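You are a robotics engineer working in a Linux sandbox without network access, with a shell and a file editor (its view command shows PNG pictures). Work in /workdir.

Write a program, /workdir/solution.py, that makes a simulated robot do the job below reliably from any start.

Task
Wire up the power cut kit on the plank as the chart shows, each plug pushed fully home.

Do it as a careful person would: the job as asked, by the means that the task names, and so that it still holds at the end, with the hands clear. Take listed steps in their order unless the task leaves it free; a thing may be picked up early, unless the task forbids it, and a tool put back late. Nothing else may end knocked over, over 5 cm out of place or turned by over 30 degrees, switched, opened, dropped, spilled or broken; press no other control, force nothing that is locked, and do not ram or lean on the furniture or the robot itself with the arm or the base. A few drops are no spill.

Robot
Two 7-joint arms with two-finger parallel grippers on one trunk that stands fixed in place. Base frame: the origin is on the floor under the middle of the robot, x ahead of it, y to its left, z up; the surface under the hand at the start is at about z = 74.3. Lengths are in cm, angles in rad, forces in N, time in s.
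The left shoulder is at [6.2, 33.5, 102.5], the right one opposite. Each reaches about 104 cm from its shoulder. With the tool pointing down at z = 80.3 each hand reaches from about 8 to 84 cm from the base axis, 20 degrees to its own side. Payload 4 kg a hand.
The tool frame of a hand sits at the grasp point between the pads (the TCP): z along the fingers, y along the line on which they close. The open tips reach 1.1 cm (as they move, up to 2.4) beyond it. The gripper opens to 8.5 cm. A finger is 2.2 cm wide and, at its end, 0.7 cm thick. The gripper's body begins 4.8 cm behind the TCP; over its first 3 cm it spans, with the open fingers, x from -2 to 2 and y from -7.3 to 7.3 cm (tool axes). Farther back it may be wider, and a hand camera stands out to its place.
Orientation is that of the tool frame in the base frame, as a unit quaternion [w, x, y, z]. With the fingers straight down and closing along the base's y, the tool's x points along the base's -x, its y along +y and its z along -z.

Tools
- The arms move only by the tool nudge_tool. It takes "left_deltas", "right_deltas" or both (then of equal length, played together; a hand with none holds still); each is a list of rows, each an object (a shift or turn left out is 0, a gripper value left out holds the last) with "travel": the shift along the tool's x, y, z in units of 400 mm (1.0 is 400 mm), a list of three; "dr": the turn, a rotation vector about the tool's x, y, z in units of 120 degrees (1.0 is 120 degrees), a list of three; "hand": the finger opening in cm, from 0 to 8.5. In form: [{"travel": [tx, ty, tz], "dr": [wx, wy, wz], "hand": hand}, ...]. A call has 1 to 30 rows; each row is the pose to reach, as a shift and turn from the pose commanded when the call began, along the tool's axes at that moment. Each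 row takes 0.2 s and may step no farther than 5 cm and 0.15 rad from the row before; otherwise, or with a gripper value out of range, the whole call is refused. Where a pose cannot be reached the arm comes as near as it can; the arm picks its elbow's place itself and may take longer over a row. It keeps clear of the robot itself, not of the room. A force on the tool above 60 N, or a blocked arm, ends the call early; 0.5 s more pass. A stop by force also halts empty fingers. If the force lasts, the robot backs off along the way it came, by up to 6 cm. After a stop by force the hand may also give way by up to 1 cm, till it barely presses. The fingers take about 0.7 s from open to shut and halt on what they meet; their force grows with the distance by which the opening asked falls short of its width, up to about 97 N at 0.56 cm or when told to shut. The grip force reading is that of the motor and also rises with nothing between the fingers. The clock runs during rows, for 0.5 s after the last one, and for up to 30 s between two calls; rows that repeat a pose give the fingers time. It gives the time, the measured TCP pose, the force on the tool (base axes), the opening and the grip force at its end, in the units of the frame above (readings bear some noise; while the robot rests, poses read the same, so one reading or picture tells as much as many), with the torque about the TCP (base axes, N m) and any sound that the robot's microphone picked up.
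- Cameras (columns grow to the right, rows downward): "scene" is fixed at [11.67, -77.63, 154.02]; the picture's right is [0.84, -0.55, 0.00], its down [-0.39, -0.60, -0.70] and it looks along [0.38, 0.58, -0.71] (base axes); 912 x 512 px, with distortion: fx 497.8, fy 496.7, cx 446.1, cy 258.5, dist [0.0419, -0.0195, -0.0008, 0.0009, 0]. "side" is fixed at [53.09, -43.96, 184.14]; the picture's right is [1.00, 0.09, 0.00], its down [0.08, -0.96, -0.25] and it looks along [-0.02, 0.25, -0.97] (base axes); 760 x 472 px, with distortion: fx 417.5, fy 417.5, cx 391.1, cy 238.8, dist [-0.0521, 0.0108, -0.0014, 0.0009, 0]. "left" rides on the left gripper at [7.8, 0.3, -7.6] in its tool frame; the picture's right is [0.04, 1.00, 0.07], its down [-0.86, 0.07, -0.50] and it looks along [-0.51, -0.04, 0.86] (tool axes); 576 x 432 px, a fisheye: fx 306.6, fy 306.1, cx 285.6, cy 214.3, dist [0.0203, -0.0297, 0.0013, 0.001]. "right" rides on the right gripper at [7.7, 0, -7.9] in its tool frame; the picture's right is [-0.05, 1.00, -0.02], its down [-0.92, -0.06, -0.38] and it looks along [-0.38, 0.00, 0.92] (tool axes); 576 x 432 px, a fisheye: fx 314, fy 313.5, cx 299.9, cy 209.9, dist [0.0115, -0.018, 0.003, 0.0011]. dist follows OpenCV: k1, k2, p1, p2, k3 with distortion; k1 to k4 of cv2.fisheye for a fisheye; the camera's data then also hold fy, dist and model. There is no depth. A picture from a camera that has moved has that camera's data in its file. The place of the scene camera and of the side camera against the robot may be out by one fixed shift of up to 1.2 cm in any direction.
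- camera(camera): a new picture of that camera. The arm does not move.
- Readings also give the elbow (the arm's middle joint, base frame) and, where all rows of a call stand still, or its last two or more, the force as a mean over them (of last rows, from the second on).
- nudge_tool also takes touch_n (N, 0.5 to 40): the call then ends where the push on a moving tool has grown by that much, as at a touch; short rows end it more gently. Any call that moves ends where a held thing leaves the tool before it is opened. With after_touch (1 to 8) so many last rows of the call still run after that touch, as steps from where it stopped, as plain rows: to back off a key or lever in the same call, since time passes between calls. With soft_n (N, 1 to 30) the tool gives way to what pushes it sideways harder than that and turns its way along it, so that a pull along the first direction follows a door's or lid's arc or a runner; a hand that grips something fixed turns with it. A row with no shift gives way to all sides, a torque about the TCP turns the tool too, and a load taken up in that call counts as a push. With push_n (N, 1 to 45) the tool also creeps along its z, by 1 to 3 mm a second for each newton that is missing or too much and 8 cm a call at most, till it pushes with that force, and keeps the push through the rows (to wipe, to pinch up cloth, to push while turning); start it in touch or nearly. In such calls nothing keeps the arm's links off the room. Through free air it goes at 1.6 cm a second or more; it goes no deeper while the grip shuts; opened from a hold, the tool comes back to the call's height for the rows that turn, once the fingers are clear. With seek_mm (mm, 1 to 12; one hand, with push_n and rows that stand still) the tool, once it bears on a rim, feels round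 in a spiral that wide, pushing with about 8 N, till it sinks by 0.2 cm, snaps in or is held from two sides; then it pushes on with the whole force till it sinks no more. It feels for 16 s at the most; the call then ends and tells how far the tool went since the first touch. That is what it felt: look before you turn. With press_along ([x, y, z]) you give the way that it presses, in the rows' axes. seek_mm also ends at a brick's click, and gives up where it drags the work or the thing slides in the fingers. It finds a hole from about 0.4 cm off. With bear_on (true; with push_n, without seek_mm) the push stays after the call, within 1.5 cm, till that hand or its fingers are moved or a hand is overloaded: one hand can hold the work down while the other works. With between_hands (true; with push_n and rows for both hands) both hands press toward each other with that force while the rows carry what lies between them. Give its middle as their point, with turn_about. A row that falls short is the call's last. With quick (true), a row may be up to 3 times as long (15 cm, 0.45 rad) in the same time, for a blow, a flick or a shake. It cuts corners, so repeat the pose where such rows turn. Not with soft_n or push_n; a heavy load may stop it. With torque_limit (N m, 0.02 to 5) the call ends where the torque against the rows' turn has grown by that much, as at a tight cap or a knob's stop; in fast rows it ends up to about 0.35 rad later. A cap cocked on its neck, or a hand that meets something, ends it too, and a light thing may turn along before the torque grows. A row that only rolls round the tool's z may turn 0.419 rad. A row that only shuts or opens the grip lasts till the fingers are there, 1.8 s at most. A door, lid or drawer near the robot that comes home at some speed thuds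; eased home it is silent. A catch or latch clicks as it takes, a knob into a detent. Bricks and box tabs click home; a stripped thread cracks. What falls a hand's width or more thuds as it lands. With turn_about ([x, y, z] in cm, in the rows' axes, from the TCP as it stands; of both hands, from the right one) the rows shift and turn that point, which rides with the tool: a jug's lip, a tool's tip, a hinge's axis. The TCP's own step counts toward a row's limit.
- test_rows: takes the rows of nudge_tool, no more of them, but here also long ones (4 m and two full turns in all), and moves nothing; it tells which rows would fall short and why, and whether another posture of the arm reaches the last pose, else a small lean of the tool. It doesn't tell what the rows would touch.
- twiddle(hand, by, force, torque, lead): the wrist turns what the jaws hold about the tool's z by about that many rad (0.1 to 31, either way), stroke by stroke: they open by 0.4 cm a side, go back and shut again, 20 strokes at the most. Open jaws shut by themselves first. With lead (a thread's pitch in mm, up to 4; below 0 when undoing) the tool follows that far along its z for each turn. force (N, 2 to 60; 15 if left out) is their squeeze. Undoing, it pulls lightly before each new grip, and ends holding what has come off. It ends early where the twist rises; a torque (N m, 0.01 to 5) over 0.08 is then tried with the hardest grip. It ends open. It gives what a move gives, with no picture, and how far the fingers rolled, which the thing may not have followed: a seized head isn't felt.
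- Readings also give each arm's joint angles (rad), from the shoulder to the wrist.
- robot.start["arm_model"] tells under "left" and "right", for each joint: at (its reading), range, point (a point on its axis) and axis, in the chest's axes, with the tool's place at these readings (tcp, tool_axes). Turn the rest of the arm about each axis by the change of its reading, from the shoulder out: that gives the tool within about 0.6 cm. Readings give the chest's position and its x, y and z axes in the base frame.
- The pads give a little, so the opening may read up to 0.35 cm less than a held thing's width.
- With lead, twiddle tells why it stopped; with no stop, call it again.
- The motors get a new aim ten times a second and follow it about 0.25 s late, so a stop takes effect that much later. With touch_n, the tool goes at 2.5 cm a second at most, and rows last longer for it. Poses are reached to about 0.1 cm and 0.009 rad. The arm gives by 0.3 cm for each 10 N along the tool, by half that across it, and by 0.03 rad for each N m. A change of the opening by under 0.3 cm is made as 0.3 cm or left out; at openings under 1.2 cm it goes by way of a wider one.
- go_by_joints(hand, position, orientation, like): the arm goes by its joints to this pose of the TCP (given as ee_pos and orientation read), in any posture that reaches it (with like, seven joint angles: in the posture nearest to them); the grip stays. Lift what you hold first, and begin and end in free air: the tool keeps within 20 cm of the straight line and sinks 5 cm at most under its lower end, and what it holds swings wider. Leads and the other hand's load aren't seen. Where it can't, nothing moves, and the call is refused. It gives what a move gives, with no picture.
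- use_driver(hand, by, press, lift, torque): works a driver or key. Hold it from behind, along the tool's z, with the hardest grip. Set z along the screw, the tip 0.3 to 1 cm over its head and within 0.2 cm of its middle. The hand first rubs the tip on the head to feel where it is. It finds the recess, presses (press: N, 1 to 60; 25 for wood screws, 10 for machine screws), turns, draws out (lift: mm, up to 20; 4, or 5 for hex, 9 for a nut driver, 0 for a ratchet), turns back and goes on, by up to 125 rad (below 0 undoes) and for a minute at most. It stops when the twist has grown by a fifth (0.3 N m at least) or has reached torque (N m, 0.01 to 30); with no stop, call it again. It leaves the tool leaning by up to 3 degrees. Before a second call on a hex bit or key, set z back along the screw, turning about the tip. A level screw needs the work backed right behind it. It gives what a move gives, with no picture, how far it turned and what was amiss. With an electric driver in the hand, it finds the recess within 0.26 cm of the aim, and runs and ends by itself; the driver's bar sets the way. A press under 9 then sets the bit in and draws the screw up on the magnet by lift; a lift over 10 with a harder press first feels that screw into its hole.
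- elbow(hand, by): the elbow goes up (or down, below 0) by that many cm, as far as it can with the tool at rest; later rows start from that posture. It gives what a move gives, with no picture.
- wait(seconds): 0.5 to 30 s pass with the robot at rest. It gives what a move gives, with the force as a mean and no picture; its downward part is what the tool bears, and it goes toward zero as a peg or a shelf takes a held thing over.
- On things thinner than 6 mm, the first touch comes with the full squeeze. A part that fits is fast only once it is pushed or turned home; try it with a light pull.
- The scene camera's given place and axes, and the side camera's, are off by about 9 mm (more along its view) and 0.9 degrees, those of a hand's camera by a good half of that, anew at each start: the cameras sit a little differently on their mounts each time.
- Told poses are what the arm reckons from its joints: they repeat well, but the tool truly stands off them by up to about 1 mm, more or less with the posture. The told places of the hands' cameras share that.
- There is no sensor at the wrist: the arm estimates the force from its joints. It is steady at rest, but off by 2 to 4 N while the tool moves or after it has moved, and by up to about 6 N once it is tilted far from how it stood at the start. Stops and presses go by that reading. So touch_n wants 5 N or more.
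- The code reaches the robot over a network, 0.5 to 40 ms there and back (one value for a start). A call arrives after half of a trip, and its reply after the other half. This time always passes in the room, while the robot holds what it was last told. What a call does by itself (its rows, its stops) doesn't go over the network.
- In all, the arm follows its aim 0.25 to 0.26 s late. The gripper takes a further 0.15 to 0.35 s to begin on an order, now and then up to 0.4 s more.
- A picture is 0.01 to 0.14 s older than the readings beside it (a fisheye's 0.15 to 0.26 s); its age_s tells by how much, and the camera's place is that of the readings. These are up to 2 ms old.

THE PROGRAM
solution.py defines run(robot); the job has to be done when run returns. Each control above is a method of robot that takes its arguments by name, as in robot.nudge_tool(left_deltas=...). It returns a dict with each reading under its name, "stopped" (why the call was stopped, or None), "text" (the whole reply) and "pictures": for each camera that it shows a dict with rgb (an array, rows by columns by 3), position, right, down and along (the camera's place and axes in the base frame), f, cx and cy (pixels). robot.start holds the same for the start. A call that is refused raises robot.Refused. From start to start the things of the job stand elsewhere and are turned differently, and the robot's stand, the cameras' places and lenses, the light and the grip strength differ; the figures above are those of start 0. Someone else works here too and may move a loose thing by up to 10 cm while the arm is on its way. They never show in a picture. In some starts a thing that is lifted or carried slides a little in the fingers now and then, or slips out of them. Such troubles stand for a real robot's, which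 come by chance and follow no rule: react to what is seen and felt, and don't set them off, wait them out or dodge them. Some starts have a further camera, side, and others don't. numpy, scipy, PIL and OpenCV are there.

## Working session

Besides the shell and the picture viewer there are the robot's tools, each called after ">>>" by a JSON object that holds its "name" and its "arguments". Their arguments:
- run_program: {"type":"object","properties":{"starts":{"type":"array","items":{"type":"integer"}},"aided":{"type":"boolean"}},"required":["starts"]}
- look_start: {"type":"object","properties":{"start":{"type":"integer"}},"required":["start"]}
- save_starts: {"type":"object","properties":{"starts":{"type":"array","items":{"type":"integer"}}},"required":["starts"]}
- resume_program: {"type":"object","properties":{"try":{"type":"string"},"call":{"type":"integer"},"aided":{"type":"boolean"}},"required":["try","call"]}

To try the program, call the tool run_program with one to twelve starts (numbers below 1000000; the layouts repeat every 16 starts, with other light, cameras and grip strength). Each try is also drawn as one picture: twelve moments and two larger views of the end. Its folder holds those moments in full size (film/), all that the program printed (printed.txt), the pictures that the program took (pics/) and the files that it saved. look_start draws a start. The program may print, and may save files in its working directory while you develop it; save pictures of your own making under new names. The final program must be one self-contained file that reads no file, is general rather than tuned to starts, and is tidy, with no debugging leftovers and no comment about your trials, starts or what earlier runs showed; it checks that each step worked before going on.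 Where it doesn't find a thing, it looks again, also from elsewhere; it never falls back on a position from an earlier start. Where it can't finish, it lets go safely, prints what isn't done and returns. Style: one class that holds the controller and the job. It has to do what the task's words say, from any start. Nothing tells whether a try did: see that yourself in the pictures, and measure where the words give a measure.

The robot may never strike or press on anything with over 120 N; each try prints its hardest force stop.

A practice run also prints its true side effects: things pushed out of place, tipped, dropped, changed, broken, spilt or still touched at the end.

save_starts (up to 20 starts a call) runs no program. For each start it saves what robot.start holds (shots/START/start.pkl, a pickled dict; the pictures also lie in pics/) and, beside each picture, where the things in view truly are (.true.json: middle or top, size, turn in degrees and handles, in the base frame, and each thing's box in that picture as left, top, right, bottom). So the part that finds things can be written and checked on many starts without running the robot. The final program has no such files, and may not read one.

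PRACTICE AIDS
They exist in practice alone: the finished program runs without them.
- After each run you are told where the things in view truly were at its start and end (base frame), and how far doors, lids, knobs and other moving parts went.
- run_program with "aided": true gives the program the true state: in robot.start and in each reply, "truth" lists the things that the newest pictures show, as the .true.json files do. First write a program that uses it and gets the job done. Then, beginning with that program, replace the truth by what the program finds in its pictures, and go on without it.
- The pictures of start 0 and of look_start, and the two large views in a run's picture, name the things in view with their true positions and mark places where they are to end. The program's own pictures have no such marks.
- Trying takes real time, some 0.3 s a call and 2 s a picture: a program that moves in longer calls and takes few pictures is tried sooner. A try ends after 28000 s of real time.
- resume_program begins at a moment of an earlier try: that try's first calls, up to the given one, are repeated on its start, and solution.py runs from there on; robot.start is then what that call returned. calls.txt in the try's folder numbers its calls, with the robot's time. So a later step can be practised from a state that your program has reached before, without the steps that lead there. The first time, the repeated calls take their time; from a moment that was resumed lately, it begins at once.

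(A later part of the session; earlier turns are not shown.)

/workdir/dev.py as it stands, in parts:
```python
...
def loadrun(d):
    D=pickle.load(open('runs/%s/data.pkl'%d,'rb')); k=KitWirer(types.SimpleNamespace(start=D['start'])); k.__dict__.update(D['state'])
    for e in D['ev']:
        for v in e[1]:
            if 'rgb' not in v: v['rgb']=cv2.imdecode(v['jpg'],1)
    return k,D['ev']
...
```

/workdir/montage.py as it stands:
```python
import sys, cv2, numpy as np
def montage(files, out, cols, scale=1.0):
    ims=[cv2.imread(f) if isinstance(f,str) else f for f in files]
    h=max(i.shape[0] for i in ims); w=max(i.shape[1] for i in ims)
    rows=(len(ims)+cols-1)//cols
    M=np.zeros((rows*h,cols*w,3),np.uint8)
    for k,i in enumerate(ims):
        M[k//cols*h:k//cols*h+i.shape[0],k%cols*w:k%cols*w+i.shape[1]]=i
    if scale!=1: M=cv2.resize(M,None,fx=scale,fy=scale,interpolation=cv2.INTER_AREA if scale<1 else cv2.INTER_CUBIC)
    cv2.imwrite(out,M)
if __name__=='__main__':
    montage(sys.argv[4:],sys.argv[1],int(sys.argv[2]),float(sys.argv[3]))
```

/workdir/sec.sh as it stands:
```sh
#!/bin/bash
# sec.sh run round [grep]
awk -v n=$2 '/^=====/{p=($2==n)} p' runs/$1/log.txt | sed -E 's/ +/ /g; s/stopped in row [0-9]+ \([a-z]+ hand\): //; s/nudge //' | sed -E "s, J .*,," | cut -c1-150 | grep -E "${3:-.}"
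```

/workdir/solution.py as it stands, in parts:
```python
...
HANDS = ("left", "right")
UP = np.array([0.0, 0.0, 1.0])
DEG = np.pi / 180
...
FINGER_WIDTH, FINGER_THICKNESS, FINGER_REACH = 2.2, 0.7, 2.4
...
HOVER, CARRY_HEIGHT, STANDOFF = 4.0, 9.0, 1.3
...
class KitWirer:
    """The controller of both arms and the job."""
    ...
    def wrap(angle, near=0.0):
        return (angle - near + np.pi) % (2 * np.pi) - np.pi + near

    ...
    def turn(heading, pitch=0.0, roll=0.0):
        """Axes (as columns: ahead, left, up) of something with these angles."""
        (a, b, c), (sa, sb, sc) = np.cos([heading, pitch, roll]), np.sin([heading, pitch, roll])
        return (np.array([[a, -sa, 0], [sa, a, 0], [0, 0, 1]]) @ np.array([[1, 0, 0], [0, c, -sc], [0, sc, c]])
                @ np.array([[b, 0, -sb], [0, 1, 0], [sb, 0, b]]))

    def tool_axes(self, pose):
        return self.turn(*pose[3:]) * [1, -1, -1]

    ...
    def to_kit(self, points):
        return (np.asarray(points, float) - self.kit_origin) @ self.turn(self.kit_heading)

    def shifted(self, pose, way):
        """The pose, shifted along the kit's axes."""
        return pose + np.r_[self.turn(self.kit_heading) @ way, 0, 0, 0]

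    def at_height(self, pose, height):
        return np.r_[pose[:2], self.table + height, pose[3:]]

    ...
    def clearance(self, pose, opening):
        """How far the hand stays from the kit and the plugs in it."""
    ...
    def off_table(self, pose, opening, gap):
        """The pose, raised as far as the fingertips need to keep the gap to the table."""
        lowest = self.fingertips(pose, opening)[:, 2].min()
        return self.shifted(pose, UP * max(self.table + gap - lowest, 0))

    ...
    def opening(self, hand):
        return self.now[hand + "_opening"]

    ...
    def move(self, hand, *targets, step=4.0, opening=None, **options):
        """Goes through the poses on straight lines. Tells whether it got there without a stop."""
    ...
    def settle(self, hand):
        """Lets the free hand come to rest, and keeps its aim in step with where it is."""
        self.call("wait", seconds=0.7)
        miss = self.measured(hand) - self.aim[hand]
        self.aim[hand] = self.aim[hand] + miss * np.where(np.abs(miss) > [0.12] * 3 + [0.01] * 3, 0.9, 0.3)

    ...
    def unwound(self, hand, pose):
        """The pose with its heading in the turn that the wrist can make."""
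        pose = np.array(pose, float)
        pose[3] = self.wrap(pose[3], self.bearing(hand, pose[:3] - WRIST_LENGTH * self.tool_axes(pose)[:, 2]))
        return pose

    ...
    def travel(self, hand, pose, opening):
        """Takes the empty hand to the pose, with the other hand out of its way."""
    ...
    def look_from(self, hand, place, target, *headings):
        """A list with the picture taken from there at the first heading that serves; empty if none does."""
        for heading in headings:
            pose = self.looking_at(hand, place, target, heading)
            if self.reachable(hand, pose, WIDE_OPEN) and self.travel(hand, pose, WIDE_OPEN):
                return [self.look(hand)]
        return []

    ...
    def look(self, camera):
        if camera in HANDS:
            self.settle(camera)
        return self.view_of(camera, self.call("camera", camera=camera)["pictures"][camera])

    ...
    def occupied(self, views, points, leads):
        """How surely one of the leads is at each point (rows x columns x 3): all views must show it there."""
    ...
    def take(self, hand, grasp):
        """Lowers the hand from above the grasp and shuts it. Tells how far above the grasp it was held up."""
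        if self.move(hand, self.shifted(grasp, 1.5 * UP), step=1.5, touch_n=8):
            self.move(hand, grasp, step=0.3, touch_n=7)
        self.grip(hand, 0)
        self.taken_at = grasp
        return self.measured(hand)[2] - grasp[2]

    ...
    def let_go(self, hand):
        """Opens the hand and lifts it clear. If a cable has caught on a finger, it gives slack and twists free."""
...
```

View /workdir/v/b.png

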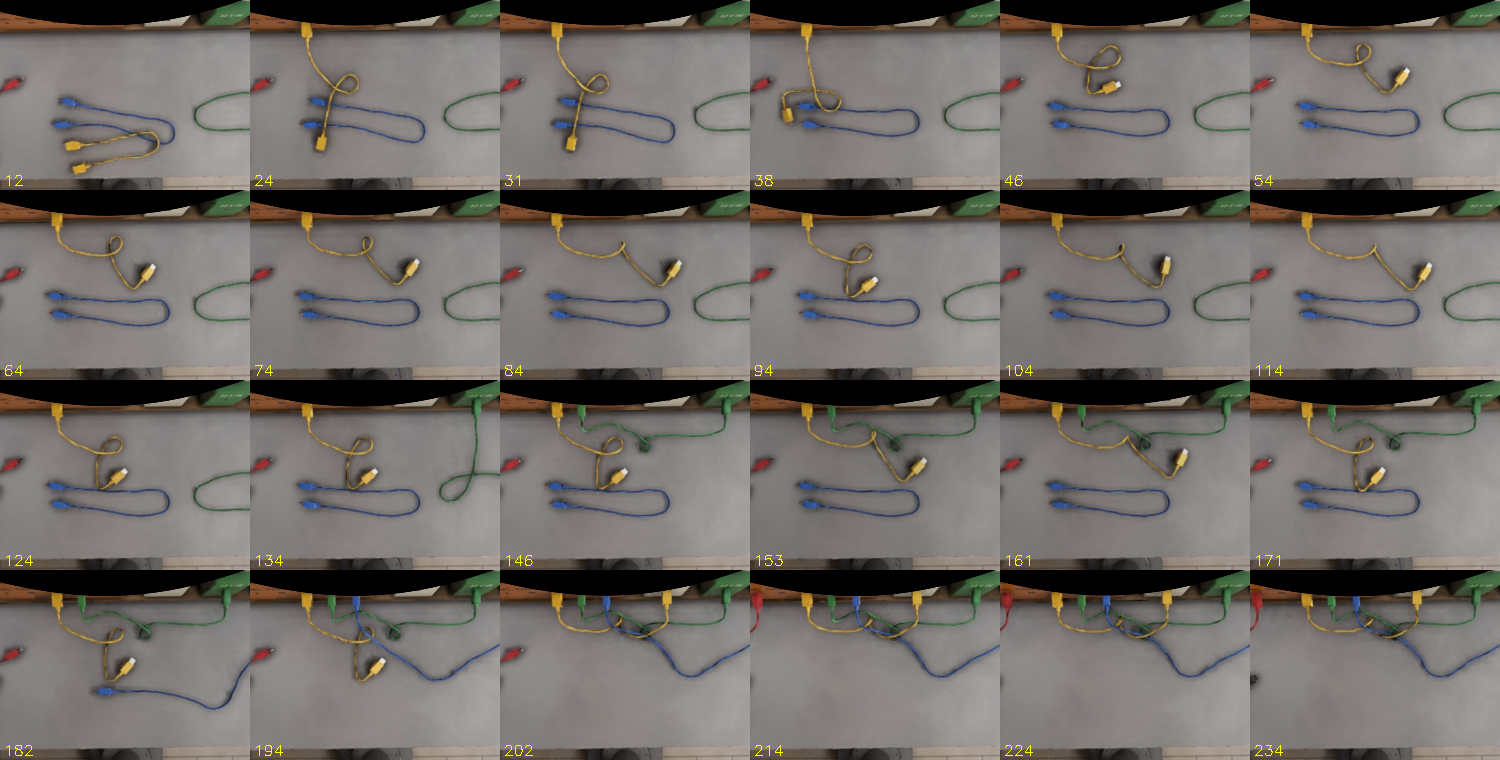

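```bash
cd /workdir && python3 - <<'E'
from dev import *
for d in ('037_start84','034_start87','032_start54','037_start99'):
    k,ev=loadrun(d); print(d,k.kit_origin.round(2).tolist(),round(k.kit_heading,4))
c=[l.split() for l in open('runs/038_start119/calls.txt')]
cams=[x for x in c if x[3]=='camera']; print(cams[104])
E
./sec.sh 032_start54 7 | head -3;  ./sec.sh 032_start54 8 | head -3; cat > src/exp_edge.py <<'E'

np.set_printoptions(precision=2,suppress=True,linewidth=200)
def run(robot):
    robot.start['pictures']={c:robot.camera(camera=c)['pictures'][c] for c in HANDS}
    k=KitWirer(robot); k.kit_origin=np.array(KIT[0]); k.kit_heading=KIT[1]; k.table=KIT[0][2]; h=HAND; ims=[]
    def see():
        k.look_from(h,(-13,Y,24),(-14,Y,0),0); v=k.look(h); ims.append(v['rgb'][60:330,110:470,::-1])
        t=min([t for t in k.now['truth'] if t['name']==LEAD+' plug'],key=lambda t:t['centre'][2])
        k.table=k.kit_origin[2]=min(k.table,t['foot_top_z'][0]) if len(ims)>1 else min(t['foot_top_z'][0],k.table+.1)
        p=np.r_[t['centre'],(t['yaw']+90)*DEG,0,0]
        a,b=k.occupied([v],p[:3]+np.outer([1,-1],np.linspace(1.6,2.8,5))[...,None]*k.turn(p[3])[:,0],[LEAD]).mean(1)
        if a>b: p[3]+=np.pi
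        p[3]=k.wrap(p[3]); print('plug',k.to_kit(p[:3]),round((p[3]-k.kit_heading)/DEG),np.array(t['foot_top_z'])-k.table,t['tilt'])
        cv2.imwrite('exp.png',np.hstack(ims)); return p
    p=see()
    for kind,roll,yaw in PLAN:
        back=1.9+FINGER_WIDTH/2-.55 if kind=='boot' else 0; op=1.3 if back else 2.6
        g=np.r_[p[:2],k.table+.6,p[3],0,-np.sign(roll)*27*DEG*(back>0)]; g[:3]-=back*k.turn(p[3])[:,0]+(FINGER_REACH-(.1 if back else 1))*k.tool_axes(g)[:,2]
        g=k.unwound(h,k.off_table(k.at_height(g,0),op,0 if back else .1))
        k.travel(h,k.shifted(g,HOVER*UP),op); k.settle(h); k.take(h,g); print(kind,roll,yaw,'open',k.opening(h),end=' ')
        tip=g[:3]+2*k.tool_axes(g)[:,2]; way=[]
        for y in (0,yaw/2,yaw):
            q=np.r_[tip,g[3]+y*DEG,0,roll*DEG]; q[:3]-=2*k.tool_axes(q)[:,2]; way.append(k.off_table(q,2,1.0))
        print([round(float(k.clearance(q,3)),1) for q in way],end=' ')
        if min(k.clearance(q,3) for q in way)<.3: way=[k.shifted(q,[min(k.clearance(q,3) for q in way)*1.5-1,0,0]) for q in way]
        print(k.move(h,np.r_[way[0][:3],g[3:]],*way,step=2,touch_n=14),end=' '); k.let_go(h); p=see()
        if p[2]-k.table<.6: break
E
cat > mkexp.sh <<'E'
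#!/bin/bash
(cat src/[0-9]*.py src/exp_edge.py; echo "$1") > solution.py
E
chmod +x mkexp.sh
```

```text
037_start84 [70.68, -2.31, 73.37] 0.0275
034_start87 [68.39, 18.58, 75.01] 0.1073
032_start54 [69.49, 8.55, 74.73] 0.0155
037_start99 [69.54, -5.19, 74.95] -0.1341
['715', '1377.8', 's', 'camera']
===== 7 radio 1.12 [-17.1 14. 0.49 82.5 0. 0. ]
 r [-34.36 -55.5 34.08 -0.89 0. -0.11] [ 0.9 -0.2 -3.3] 8.51 786.7
 l [-18.2 8.11 10.95 82.52 11.86 0.03] [1.4 2.2 1. ] 8.51 789.9
===== 8 radio 1.05 [-11.1 17.9 0.49 52.5 0. 0. ]
 r [-34.27 -55.62 34.09 -1. 0. -0. ] [ 2.3 0.1 -0.5] 8.51 844.6
 l [-19.4 16.62 10.96 52.51 11.72 -27.8 ] [0.6 1.6 1.1] 8.51 847.5
```

```bash
cd /workdir && ls && wc -l src/*.py && cat src/60_plan.py
```

```text
cam.py
cv.py
dev.py
e.py
e1.py
e2.py
e3.py
e4.py
ed.py
final_v4.py
lib0.py
mkexp.py
mkexp.sh
montage.py
p67.py
pics
runs
sec.sh
shots
solution.py
src
src_v0
src_v1
src_v2
src_v3
src_v4
st3.py
st_edge.py
st_edge2.py
start0
sv.py
t1.py
t10.py
t11.py
t12.py
t13.py
t14.py
t15.py
t16.py
t17.py
t18.py
t19.py
t2.py
t20.py
t21.py
t22.py
t23.py
t24.py
t25.py
t26.py
t27.py
t28.py
t29.py
t3.py
t30.py
t4.py
t5.py
t6.py
t7.py
t8.py
t9.py
t_brink.py
t_cal.py
t_cal2.py
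t_col.py
t_exp.py
t_fin.py
t_gh.py
t_map.py
t_roll.py
v
  101 src/00_head.py
   79 src/10_geom.py
  180 src/20_arms.py
   46 src/30_cam.py
   50 src/40_kit.py
  114 src/45_sock.py
  225 src/50_leads.py
  180 src/60_plan.py
  314 src/70_work.py
   81 src/collect.py
   35 src/collect1.py
   77 src/collect2.py
   96 src/devrun.py
   27 src/exp_edge.py
   27 src/exp_head.py
    6 src/exp_rad.py
   20 src/exp_rock.py
   30 src/exp_tip.py
   13 src/exp_twin.py
    4 src/final.py
 1705 total

    # ------------------------------------------------------------------ planning

    def survey(self, distance, stations):
        """Maps the leads on the table anew, from this far before the kit and these places to either side."""
        self.views = []
        for hand in sorted(HANDS, key=lambda hand: -self.apart(self.aim[hand], self.rest_pose(hand))):
            for along in np.array(stations) * (1 if hand == "left" else -1):
                self.views += self.look_from(hand, (-distance, along, 36), (-14, along, 0), 0, 0.8, -0.8)
        self.maps = self.map_leads(self.views)
        self.ends = [end for lead in CHART for end in self.loose_ends(lead)]

    def tried(self, lead, pose, radius):
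        """How often the lead has been taken near there without getting plugged in."""
        return sum(self.apart(pose, place) < radius for place in self.setbacks[lead])

    def loose_ends(self, lead):
        """The ends of the lead that are still to be plugged in: (match, pose, name of its socket)."""
        names = [name for name in CHART[lead] if name not in self.plugged]
        taken = [self.socket[name] for name in CHART[lead] if name in self.plugged]
        ends = []
        for match, pose in self.find_plugs(self.maps[lead], lead) if names else ():
            if match < PLUG_MATCH:
                over_the_edge = self.to_kit(pose[:3] + 3 * self.turn(pose[3])[:, 0])[0] < TABLE_FRONT
                match = min(match + 0.3 * over_the_edge, PLUG_MATCH - 0.01) - 0.3 * self.tried(lead, pose, 3)
                match -= sum(self.apart(pose, place) < 8 for place in taken)
            if match > HOPELESS:
                ends.append((match, pose))
        ends = sorted(ends, key=lambda end: -end[0])[:len(names)]
        # The end from which the cable bends to the left belongs in the left socket, or the lead would loop.
        ends.sort(key=lambda end: end[1][3] - self.trace(self.maps[lead], end[1])[:30][-1][3])
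        return [(*end, name) for end, name in zip(ends, names)]

    def crowding(self, views, pose, opening, width):
        """How surely the fingers would meet a lead on their way down and in to a thing of that width.

        The black lead is left to touch, because contact shadows look just like it."""
        blur = 0.035 * min((np.linalg.norm(view["place"] - pose[:3]) for view in views), default=0)
        points = self.fingertips(pose, opening + 0.2, width + blur) + np.outer([0.15, 0.6], UP)[:, None]
        return np.sort(self.occupied(views, points, LEAD_TINTS).ravel())[-6:].mean()

    def carry_way(self, start, goal):
        """A way for a held lead: up, to a lane before the kit, along it while turning, and down."""
        ends = [self.at_height(pose, CARRY_HEIGHT) for pose in (start, goal)]
        for lane in min(self.to_kit(goal[:3])[0], -10) - np.array([0, 4, 8]):
            way = [ends[0], *(self.shifted(end, [lane - self.to_kit(end[:3])[0], 0, 0]) for end in ends), ends[1]]
            if self.free_way(way[1:3], 3):
                break
        return way + [goal]

    def at_socket(self, name, tip, place=(-STANDOFF, 0, 0)):
        """The hand pose that brings the held plug's tip (in the tool frame) to this place from the socket's mouth."""
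        pose = np.r_[self.socket[name], self.kit_heading, LEAN + NOSE_UP, 0]
        pose[:3] -= self.tool_axes(pose) @ tip
        return self.shifted(pose, place)

    def plug_grasp(self, hand, plug, opening, cant=0.0):
        """The hand pose that takes the plug for plugging it in."""
        pose = np.r_[plug[:3] + self.turn(*plug[3:5], cant) @ GRASP_OFFSET, plug[3], LEAN + plug[4], cant]
        return self.unwound(hand, self.off_table(pose, opening, 0 if cant else 0.09))

    def tip_in_hand(self, pose, plug):
        return (plug[:3] + TIP_LENGTH * self.turn(*plug[3:5])[:, 0] - pose[:3]) @ self.tool_axes(pose) * [1, 0, 1]

    def plan_plugging(self, views, plug, name):
        """The hand and the opening with which the plug can be taken as it lies and plugged in, or None."""
        width = self.width(LEAD_OF[name], plug)
        for hand in self.nearest_hands(self.socket[name]):
            grasp = self.plug_grasp(hand, plug, width)
            way = [grasp, *self.carry_way(grasp, self.at_socket(name, self.tip_in_hand(grasp, plug)))]
            if self.clearance(grasp, width + 1) > 0.3 and all(self.posture(hand, pose) is not None for pose in way):
                for opening in (width + 1.0, width + 0.5):
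                    if self.crowding(views, grasp, opening, width) < CROWDED:
                        return hand, opening
        return None

    def free_spot(self, name, thing, length):
        """The pose in which to lay down the plug, or the cable this length behind it, so that the plug lies free."""
        lead = LEAD_OF[name]
        heading = self.wrap(thing[3] - self.kit_heading, 0.7 if name == CHART[lead][0] else -0.7)
        swing = np.clip(heading, -1.2, 1.2) - heading
        spots = self.to_base(self.grid(np.arange(-22, -10), np.arange(-45, 46), [thing[2] - self.table]))
        plugs = spots + length * self.turn(thing[3] + swing)[:, 0]
        bare = np.max([self.maps[other] - 0.3 * (other == "black") for other in CHART], 0) < 0.3
        room = self.on_map(CELL * cv2.distanceTransform(bare.astype(np.uint8), cv2.DIST_L2, 5), plugs[None])[0]
        backward = np.maximum((thing[:3] - spots) @ self.turn(thing[3])[:, 0], 0)
        merit = (np.minimum(room, 4.5) - 0.1 * self.apart(spots, thing) - 0.15 * backward
                 - 0.04 * self.apart(plugs, self.socket[name]) - 0.02 * (self.to_kit(plugs)[:, 0] + 15) ** 2)
        for other in self.plugged.keys() & CHART[lead]:
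            merit -= np.maximum(self.apart(spots, self.socket[other]) + length - LEAD_REACH, 0)
        return np.r_[spots[merit.argmax()], thing[3] + swing, 0, 0]

    def holds(self, views, plug, lead, whole):
        """Where a lead's end can be pinched, the best first: (pose, length to the plug, opening, gap to the table).

        That is the plug's body if it was seen whole, alone or with what lies beside it, and its cable."""
        holds = []
        if whole:
            width, left = self.width(lead, plug), np.r_[self.turn(plug[3])[:, 1], 0, 0, 0]
            holds += [(0, plug, 0, width, 0.1), (1, plug, 0, width, 0.5)]
            holds += [(5, plug + aside * left, 0, width + 2, 0.1) for aside in (-0.9, 0.9)]
        for length, pose in enumerate(self.trace(self.maps[lead], plug)[1:16], 3):
            near = self.grid([0], np.linspace(-0.5, 0.5, 9), np.arange(0, 2.5, 0.2)) @ self.turn(pose[3]).T
            if self.occupied(views, pose[:3] + near[None], [lead]).max() > 0.25:
                holds.append((0.5 * length, pose, length, 0.7, -0.05))

        def cost(hold):
            least, thing, _, width, gap = hold
            upright = np.r_[thing[:2], self.table + gap + FINGER_REACH, thing[3], 0, 0]
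            return least + 10 * self.crowding(views, upright, width + 0.9, width) + 3 * self.tried(lead, thing, 0.8)

        return [(thing, length, width + 0.9, gap) for _, thing, length, width, gap in sorted(holds, key=cost)]

    def plan_shift(self, views, plug, name, whole):
        """How to move an awkward end of a lead: the hand, the grasp, the opening and where to let go; or None."""
        for thing, length, opening, gap in self.holds(views, plug, LEAD_OF[name], whole):
            spot = self.free_spot(name, thing, length)
            swing = spot[3] - thing[3]
            slants = np.array([0, 9] if length else [0, 9, 18, 27]) * DEG
            for slant, hand, back in product(slants, self.nearest_hands(thing), (0, np.pi)):
                heading = thing[3] + back - self.kit_heading
                grasp = np.r_[thing[:2], self.table, thing[3] + back, slant * np.cos(heading), -slant * np.sin(heading)]
                grasp[:3] -= (FINGER_REACH - 0.2) * self.tool_axes(grasp)[:, 2]
                grasp = self.unwound(hand, self.off_table(grasp, opening, min(gap, 0) if slant else gap))
                goal = np.r_[spot[:3] + self.turn(swing) @ (grasp - thing)[:3] + 0.3 * UP, grasp[3] + swing, grasp[4:]]
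                if self.reachable(hand, grasp, opening) and self.reachable(hand, goal, opening):
                    self.setbacks[LEAD_OF[name]].append(thing)
                    return hand, grasp, opening, goal
        return None

    def folds(self, plug, lead):
        """Poses between the two strands of a lead whose plugs lie together, those with the most room first."""
        top_view, widths, folds = self.maps[lead], np.arange(1.6, 7, 0.1), []
        parted = any(match > PLUG_MATCH and self.apart(end, plug) > 3 for match, end in self.find_plugs(top_view, lead))
        if parted or self.plugged.keys() & CHART[lead] or self.on_the_brink(lead, plug):
            return []
        for strand, side in product(self.trace(top_view, plug)[4:15], (1, -1)):
            across = strand[:3] + np.outer(side * widths, self.turn(strand[3])[:, 1])
            colour = self.on_map(top_view, across[None])[0]
            if colour.max() > max(0.25, 2 * colour[0]):
                folds.append(np.r_[(strand[:3] + across[colour.argmax()]) / 2, strand[3:]])
        return sorted(folds, key=lambda fold: max(self.on_map(top_view, self.fingertips(fold, 0.5)[None]).mean(), 0.02))

    def plan_spreading(self, plug, lead):
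        """The hand and the pose that put the shut fingers into the fold of a lead, or None."""
        for fold, hand, back in product(self.folds(plug, lead), self.nearest_hands(plug), (0, np.pi)):
            pose = self.unwound(hand, self.off_table(fold + [0, 0, 0, back, 0, 0], 0, 0))
            if not self.tried(lead, fold, 1) and self.reachable(hand, pose, SPREAD):
                self.setbacks[lead].append(fold)
                return hand, pose
        return None

    def on_the_brink(self, lead, end):
        """Whether the end lies by the table's edge, with no socket to keep its lead from falling."""
        x, y, _ = self.to_kit(end[:3])
        return min(x - TABLE_FRONT, TABLE_SIDE - abs(y)) < BRINK and not self.plugged.keys() & CHART[lead]

    def would_bury(self, lead):
        """About how many loose plugs the lead would hang over or fence in, once it is plugged in.

        They count more under the black lead, which is hard to see and to keep the fingers off."""
        left, right = (SOCKETS[name] for name in CHART[lead])
        others = [self.to_kit(pose[:3]) for _, pose, name in self.ends if LEAD_OF[name] != lead]
        count = sum(np.clip((x + 22) / 10, 0, 1.5) for x, y, _ in others if right - 3 < y < left + 3)
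        return count * (1.5 if lead == "black" else 1)

    def next_end(self):
        """The loose end that is best dealt with next: (match, pose, name of its socket), or None."""
        def cost(end):
            match, pose, name = end
            lead, out = LEAD_OF[name], -self.to_kit(pose[:3])[0]
            urgent = self.on_the_brink(lead, pose) and self.tried(lead, pose, 8) < 3
            awkward = match < PLUG_MATCH or self.plan_plugging(self.views, pose, name) is None
            at_risk = not 9 < out < 23
            begun = any(other in self.plugged for other in CHART[lead])
            hidden = any(self.sightings[other] == 0 for other in CHART[lead])
            return (2 * self.would_bury(lead) + awkward + (0.03 - urgent) * out - 1.5 * at_risk - 8 * begun
                    + 4 * hidden + 0.8 * self.tried(lead, pose, 1.5) + max(len(self.setbacks[lead]) - 4, 0))

        return min(self.ends, key=cost, default=None)
```

```bash
cd /workdir && cat src/70_work.py
```

```text
    # ------------------------------------------------------------------ handling

    def close_views(self, plug, name):
        """Pictures of a plug from above and from both sides, as far as the kit leaves room."""
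        target, heading, views = self.to_kit(plug[:3]), plug[3] - self.kit_heading, []
        hands = self.nearest_hands(self.socket[name])
        hands.sort(key=lambda hand: self.posture(hand, self.plug_grasp(hand, plug, 2)) is None)
        for hand, (aside, height) in product(hands, ((10, 19), (0, 20), (-10, 19), (8, 30), (-8, 30))):
            if len(views) < 3:
                views += self.look_from(hand, target + self.turn(heading) @ [0, aside, height], target, heading, 0)
        return views

    def take(self, hand, grasp):
        """Lowers the hand from above the grasp and shuts it. Tells how far above the grasp it was held up."""
        if self.move(hand, self.shifted(grasp, 1.5 * UP), step=1.5, touch_n=8):
            self.move(hand, grasp, step=0.3, touch_n=7)
        self.grip(hand, 0)
        self.taken_at = grasp
        return self.measured(hand)[2] - grasp[2]

    def drawn_back(self, pose):
        """The pose, drawn up and back along the fingers until they are clear of a plug."""
        return pose + np.r_[UP - 4 * self.tool_axes(pose)[:, 2], 0, 0, 0]

    def let_go(self, hand):
        """Opens the hand and lifts it clear. If a cable has caught on a finger, it gives slack and twists free."""
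        self.grip(hand, min(max(self.opening(hand), 0.6) + 1.0, WIDE_OPEN))
        self.settle(hand)
        clear = self.drawn_back(self.aim[hand])
        self.move(hand, clear, step=1.5)
        for twist in (0, 0.8, -0.8):
            slack = clear + [0, 0, 0, twist, 0, 0]
            if twist and self.reachable(hand, slack, 4):
                self.move(hand, slack, opening=4)
            if self.move(hand, self.at_height(self.aim[hand], 16), step=1.5, touch_n=12):
                break

    def carry(self, hand, goal):
        """Carries what the hand holds to the goal, minding the pull of its cable."""
        arrived = self.move(hand, *self.carry_way(self.aim[hand], goal), step=2.5, touch_n=14)
        return arrived and self.opening(hand) > EMPTY

    def lay_down(self, hand):
        """Lets go of what the hand holds on the table nearby or, if a cable holds it back, where it was taken."""
        out = self.to_kit(self.aim[hand][:3])[0]
        nearby = self.at_height(self.shifted(self.aim[hand], [np.clip(out, -24, -11) - out, 0, 0]), 0)
        for pose in (nearby, self.taken_at) if self.opening(hand) > EMPTY else ():
            below = self.off_table(pose, 3, 0.6)
            self.move(hand, self.at_height(below, self.aim[hand][2] - self.table), below, step=1.5, touch_n=12)
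            if self.aim[hand][2] < below[2] + 1.5:
                break
        self.let_go(hand)

    def put_at(self, hand, lead, goal):
        """Lays the held lead down at the goal. A flat plug that is held on edge is tipped onto its face."""
        if lead in FLAT_LEADS and abs(self.opening(hand) - 2 * FLAT_BODY[2]) < 0.2:
            rolls = np.array([45, -45]) * DEG * (-1) ** len(self.setbacks[lead])
            tipped = [self.off_table(np.r_[goal[:4], 0, roll], 2, 1.0) for roll in rolls]
            goal = next((pose for pose in tipped if self.reachable(hand, pose, 3)), goal)
        if self.opening(hand) > EMPTY and not self.carry(hand, goal) and self.aim[hand][2] > goal[2] + 1.5:
            self.lay_down(hand)
        else:
            self.let_go(hand)

    def put_aside(self, hand, name):
        """Lays a plug that is held for plugging in on a free spot."""
        spot = self.free_spot(name, self.at_height(self.aim[hand], 0), 1.3)
        self.put_at(hand, LEAD_OF[name], self.off_table(np.r_[spot[:4], LEAN, 0], 3, 0.5))

    def spread(self, hand, pose):
        """Parts the strands of a folded lead by opening the fingers between them."""
        if self.travel(hand, self.shifted(pose, HOVER * UP), 0):
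            self.settle(hand)
            self.take(hand, pose)
            for opening in np.linspace(1.5, SPREAD, 4):
                tips_down = self.shifted(pose, (self.finger_reach(opening) - FINGER_REACH) * UP)
                self.move(hand, tips_down, opening=opening, touch_n=7)
            self.move(hand, self.shifted(pose, 0.2 * UP))
            self.grip(hand, 1.2)
            self.let_go(hand)

    def shift(self, views, plug, name, whole):
        """Moves an awkward plug to where it can be taken well."""
        plan = self.plan_shift(views, plug, name, whole)
        if plan is None:
            self.setbacks[LEAD_OF[name]].append(plug)
            return
        hand, grasp, opening, goal = plan
        if self.travel(hand, self.shifted(grasp, HOVER * UP), opening):
            self.settle(hand)
            self.take(hand, grasp)
            self.put_at(hand, LEAD_OF[name], goal)

    # ---------------------------------------------------------------- plugging in

    def tip_place(self, hand, name, tip):
        """Where the held plug's tip is from the socket's mouth, along the kit's axes."""
        pose = self.measured(hand)
        return (pose[:3] + self.tool_axes(pose) @ tip - self.socket[name]) @ self.turn(self.kit_heading)

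    def press(self, hand, rows, push, uphill, **options):
        """Presses toward the sockets, a little uphill because the arm sags under the push."""
        way = self.turn(self.kit_heading) @ [1, 0, uphill] @ self.tool_axes(self.aim[hand])
        self.call("nudge_tool", **{hand + "_deltas": rows}, push_n=push, press_along=way.tolist(), **options)
        self.aim[hand] = self.measured(hand)

    def bend_wrist(self, hand, least):
        """Lowers the elbow if the wrist is so straight that the arm could not tilt the hand smoothly."""
        if abs(self.now[hand + "_joint angles"][5]) < least:
            self.call("elbow", hand=hand, by=-7)

    def rock(self, hand, name, tip, push, degrees):
        """Presses the plug in while rocking it up and down about its tip, so that it does not wedge."""
        self.bend_wrist(hand, 0.3)
        square = self.at_socket(name, tip, self.tip_place(hand, name, tip))
        if np.abs(square - self.aim[hand])[3:].max() > DEG:
            self.move(hand, square)
        rows = [{"dr": [0, float(np.sin(phase)) * degrees / 120, 0]} for phase in np.arange(1, 17) * np.pi / 4]
        self.press(hand, rows, push, 0.35, turn_about=tip.tolist())

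    def relax(self, hand, free):
        """Gives way until the force on the hand is as it was in free air."""
        for _ in range(3):
            along, aside, up = force = (self.force(hand) - free) @ self.turn(self.kit_heading)
            if np.linalg.norm(force) < 4:
                break
            self.move(hand, self.shifted(self.aim[hand], [0.05 * along, 0.07 * aside, 0.06 * up + 0.018 * along]))
            self.aim[hand] = self.measured(hand)

    def withdraw(self, hand, name, tip, free):
        """Draws the held plug straight out of the socket's mouth."""
        for _ in range(10):
            if self.tip_place(hand, name, tip)[0] < -0.6:
                break
            _, aside, up = (self.force(hand) - free) @ self.turn(self.kit_heading)
            self.move(hand, self.shifted(self.aim[hand], [-0.5, 0.05 * aside, 0.04 * up - 0.1]), step=0.25)
        self.settle(hand)

    def entered(self, hand, name, tip, depth=ENTERED):
        """Whether the plug is still held, with its tip this deep in the socket."""
        return self.opening(hand) > 0.9 and self.tip_place(hand, name, tip)[0] > depth

    def push_home(self, hand, name, tip, free):
        """Pushes ever harder until the plug snaps in, then once more so that it bottoms. Tells whether it did."""
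        depth = 0.05 if LEAD_OF[name] in FLAT_LEADS else 0.2
        for push, degrees in PUSHES:
            self.rock(hand, name, tip, push, degrees)
            self.relax(hand, free)
            if self.heard("snap"):
                self.rock(hand, name, tip, max(push, 27), 2)
                self.relax(hand, free)
                return True
            if not self.entered(hand, name, tip, depth):
                break
            depth = ENTERED
        return False

    def insert(self, hand, name, tip):
        """Finds the socket with the plug that is held before it and pushes it home. Tells whether it snapped in."""
        for rise, seek in ((0, False), (0, True), (0.5, True), (-0.5, True)):
            self.bend_wrist(hand, 0.6)
            self.settle(hand)
            free = self.force(hand)
            self.heard("snap")
            self.move(hand, *(self.at_socket(name, tip, (x, 0, rise)) for x in (-0.7, -0.2)), step=0.4, touch_n=8)
            if seek:
                self.press(hand, [{}] * 3, 10, 0.2, seek_mm=8)
                self.relax(hand, free)
            if self.push_home(hand, name, tip, free):
                return True
            jammed = self.entered(hand, name, tip)
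            self.withdraw(hand, name, tip, free)
            if jammed or self.opening(hand) < 0.9:
                break
        return False

    def holds_plug(self, hand, lead):
        """Whether the opening is that of the plug's body: across its sides or, if it is square, its corners."""
        width = 2 * self.body(lead)[1]
        return width - 0.2 < self.opening(hand) < (width + 0.16 if lead in FLAT_LEADS else 1.53 * width)

    def grip_anew(self, hand, lead, plug):
        """Rolls the hand either way round a flat plug that it holds by the corners. Gives the plug's pose."""
        opening = self.opening(hand) + 0.5
        for cant in np.array([CANT, -CANT]) * (-1) ** len(self.setbacks[lead]):
            plug = max(plug, self.resting(lead, np.r_[plug[:5], cant]), key=lambda pose: pose[2])
            grasp = self.plug_grasp(hand, plug, opening, cant)
            if not self.holds_plug(hand, lead) and self.reachable(hand, grasp, opening):
                self.grip(hand, opening)
                self.move(hand, grasp, step=0.3, touch_n=7)
                self.grip(hand, 0)
        return plug

    def plug_in(self, views, plug, name, hand, opening):
        """Takes the plug, plugs it in and looks whether it sits. The hand ends empty whatever happens."""
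        lead = LEAD_OF[name]
        if not self.travel(hand, self.shifted(self.plug_grasp(hand, plug, opening), HOVER * UP), opening):
            return
        above = self.look(hand)
        still_there = self.occupied([above], plug[None, None, :3], [lead]).max() > 0.3
        plug = self.measure_plug(views + [above], lead, plug) if still_there else None
        if plug is None or abs(self.wrap(plug[3] - self.aim[hand][3])) > 30 * DEG:
            return
        held_up = self.take(hand, self.plug_grasp(hand, plug, opening))
        if held_up < 0.3 and lead in FLAT_LEADS and 0.16 <= self.opening(hand) - 2 * FLAT_BODY[1] < 0.35:
            plug = self.grip_anew(hand, lead, plug)
        if held_up > 0.3 or not self.holds_plug(hand, lead):
            self.put_aside(hand, name)
            return
        tip = self.tip_in_hand(self.measured(hand), plug)
        if not self.carry(hand, self.at_socket(name, tip)):
            self.lay_down(hand)
            return
        if self.insert(hand, name, tip):
            self.let_go(hand)
            self.plugged[name] = 0.0
        else:
            self.put_aside(hand, name)
        self.inspect(name)

    def in_socket(self, name, gap):
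        """The pose of a plug whose body stands this far out of the socket."""
        return self.shifted(np.r_[self.socket[name], self.kit_heading, 0, 0], [-gap - SEATED, 0, 0])

    def press_again(self, name, gap):
        """Takes hold of a plug that stands out of its socket and pushes it home."""
        hand, plug = self.nearest_hands(self.socket[name])[0], self.in_socket(name, gap)
        grasp = self.plug_grasp(hand, plug, 2.8)
        if self.travel(hand, self.drawn_back(grasp), 2.8):
            if self.move(hand, grasp, step=0.8, touch_n=8):
                self.settle(hand)
                free = self.force(hand)
                self.grip(hand, 0)
                if self.holds_plug(hand, LEAD_OF[name]):
                    self.push_home(hand, name, self.tip_in_hand(grasp, plug), free)
            self.let_go(hand)

    def seat_gap(self, name):
        """Looks from two sides how far the plug's body stands out of the socket. None if there is no plug in it."""
        lead, hand = LEAD_OF[name], self.nearest_hands(self.socket[name])[0]
        _, y, z = self.to_kit(self.socket[name])
        views = [view for aside in (5, -5) for view in self.look_from(hand, (-2, y + aside, 23), (-2, y, z), 0)]
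        if len(views) < 2:
            return self.plugged.get(name)
        body = self.grid(np.linspace(-2.3, -1.3, 5), y + self.body(lead)[1] * np.linspace(-0.7, 0.7, 5), [z])
        colours = [self.sample(view, self.lead_colours(view)[lead], self.to_base(body[None])) for view in views]
        if np.percentile(np.min(colours, 0), 30) < (0.15 if name in self.plugged else 0.35):
            return None
        fits = [self.fit_plug(views, lead, self.in_socket(name, gap), level=True) for gap in (0, 0.3, 0.6)]
        plug, _ = max(fits, key=lambda fit: fit[1])
        return (self.in_socket(name, 0) - plug)[:3] @ self.turn(self.kit_heading)[:, 0]

    def inspect(self, name):
        """Notes whether the socket holds its plug, after pressing a doubtful one again."""
        gap = self.seat_gap(name)
        if gap is not None and (gap > SEAT_GAP or name not in self.plugged):
            self.press_again(name, gap)
            gap = self.seat_gap(name)
        self.plugged[name] = gap
        if gap is None:
            del self.plugged[name]

    # ------------------------------------------------------------------- the job

    def find_end(self):
        """The loose end to deal with next, or None. Unless it shows clearly, it is looked for again from elsewhere."""
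        for distance, stations in ((12, (12, 36)), (8, (3, 24, 45))):
            self.survey(distance, stations)
            end = self.next_end()
            if end is not None and end[0] >= PLUG_MATCH:
                break
        return end

    def work_on(self, match, end, name):
        """Plugs the loose end in, or else moves it to where that can be done."""
        lead, plan = LEAD_OF[name], None
        views = self.close_views(end, name) if self.sight_socket(name) else []
        plug = self.measure_plug(views, lead, end) if views and match > 0.6 else None
        too_soon = self.on_the_brink(lead, end) and self.would_bury(lead) > 1.5 and len(self.setbacks[lead]) < 2
        if not (plug is None or too_soon or np.abs(plug[4:]).max() > 60 * DEG or self.tried(lead, plug, 0.5)):
            plan = self.plan_plugging(views, plug, name)
        if plan is not None:
            self.plug_in(views, plug, name, *plan)
            if name not in self.plugged:
                self.setbacks[lead].append(plug)
        elif spreading := self.plan_spreading(end, lead):
            self.spread(*spreading)
        else:
            self.shift(views, end if plug is None else plug, name, plug is not None)

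    def wire_up(self):
        """Plugs in one end after the other. All sockets are inspected when none is left or a plug has popped out."""
        for _ in range(ROUNDS):
            end = self.find_end() if len(self.plugged) < len(SOCKETS) else None
            if end is not None:
                self.work_on(*end)
            if end is None or self.heard("pop"):
                believed = set(self.plugged)
                for name in SOCKETS:
                    self.inspect(name)
                if end is None and believed == set(self.plugged):
                    break

    def run(self):
        if self.locate_kit():
            self.wire_up()
        else:
            print("The kit and its sockets were not found.")
        for hand in HANDS:
            self.park(hand)
        for name in SOCKETS:
            if self.plugged.get(name, np.inf) > SEAT_GAP:
                print(f"Not done: the {LEAD_OF[name]} lead is not home in the socket {name}.")
```

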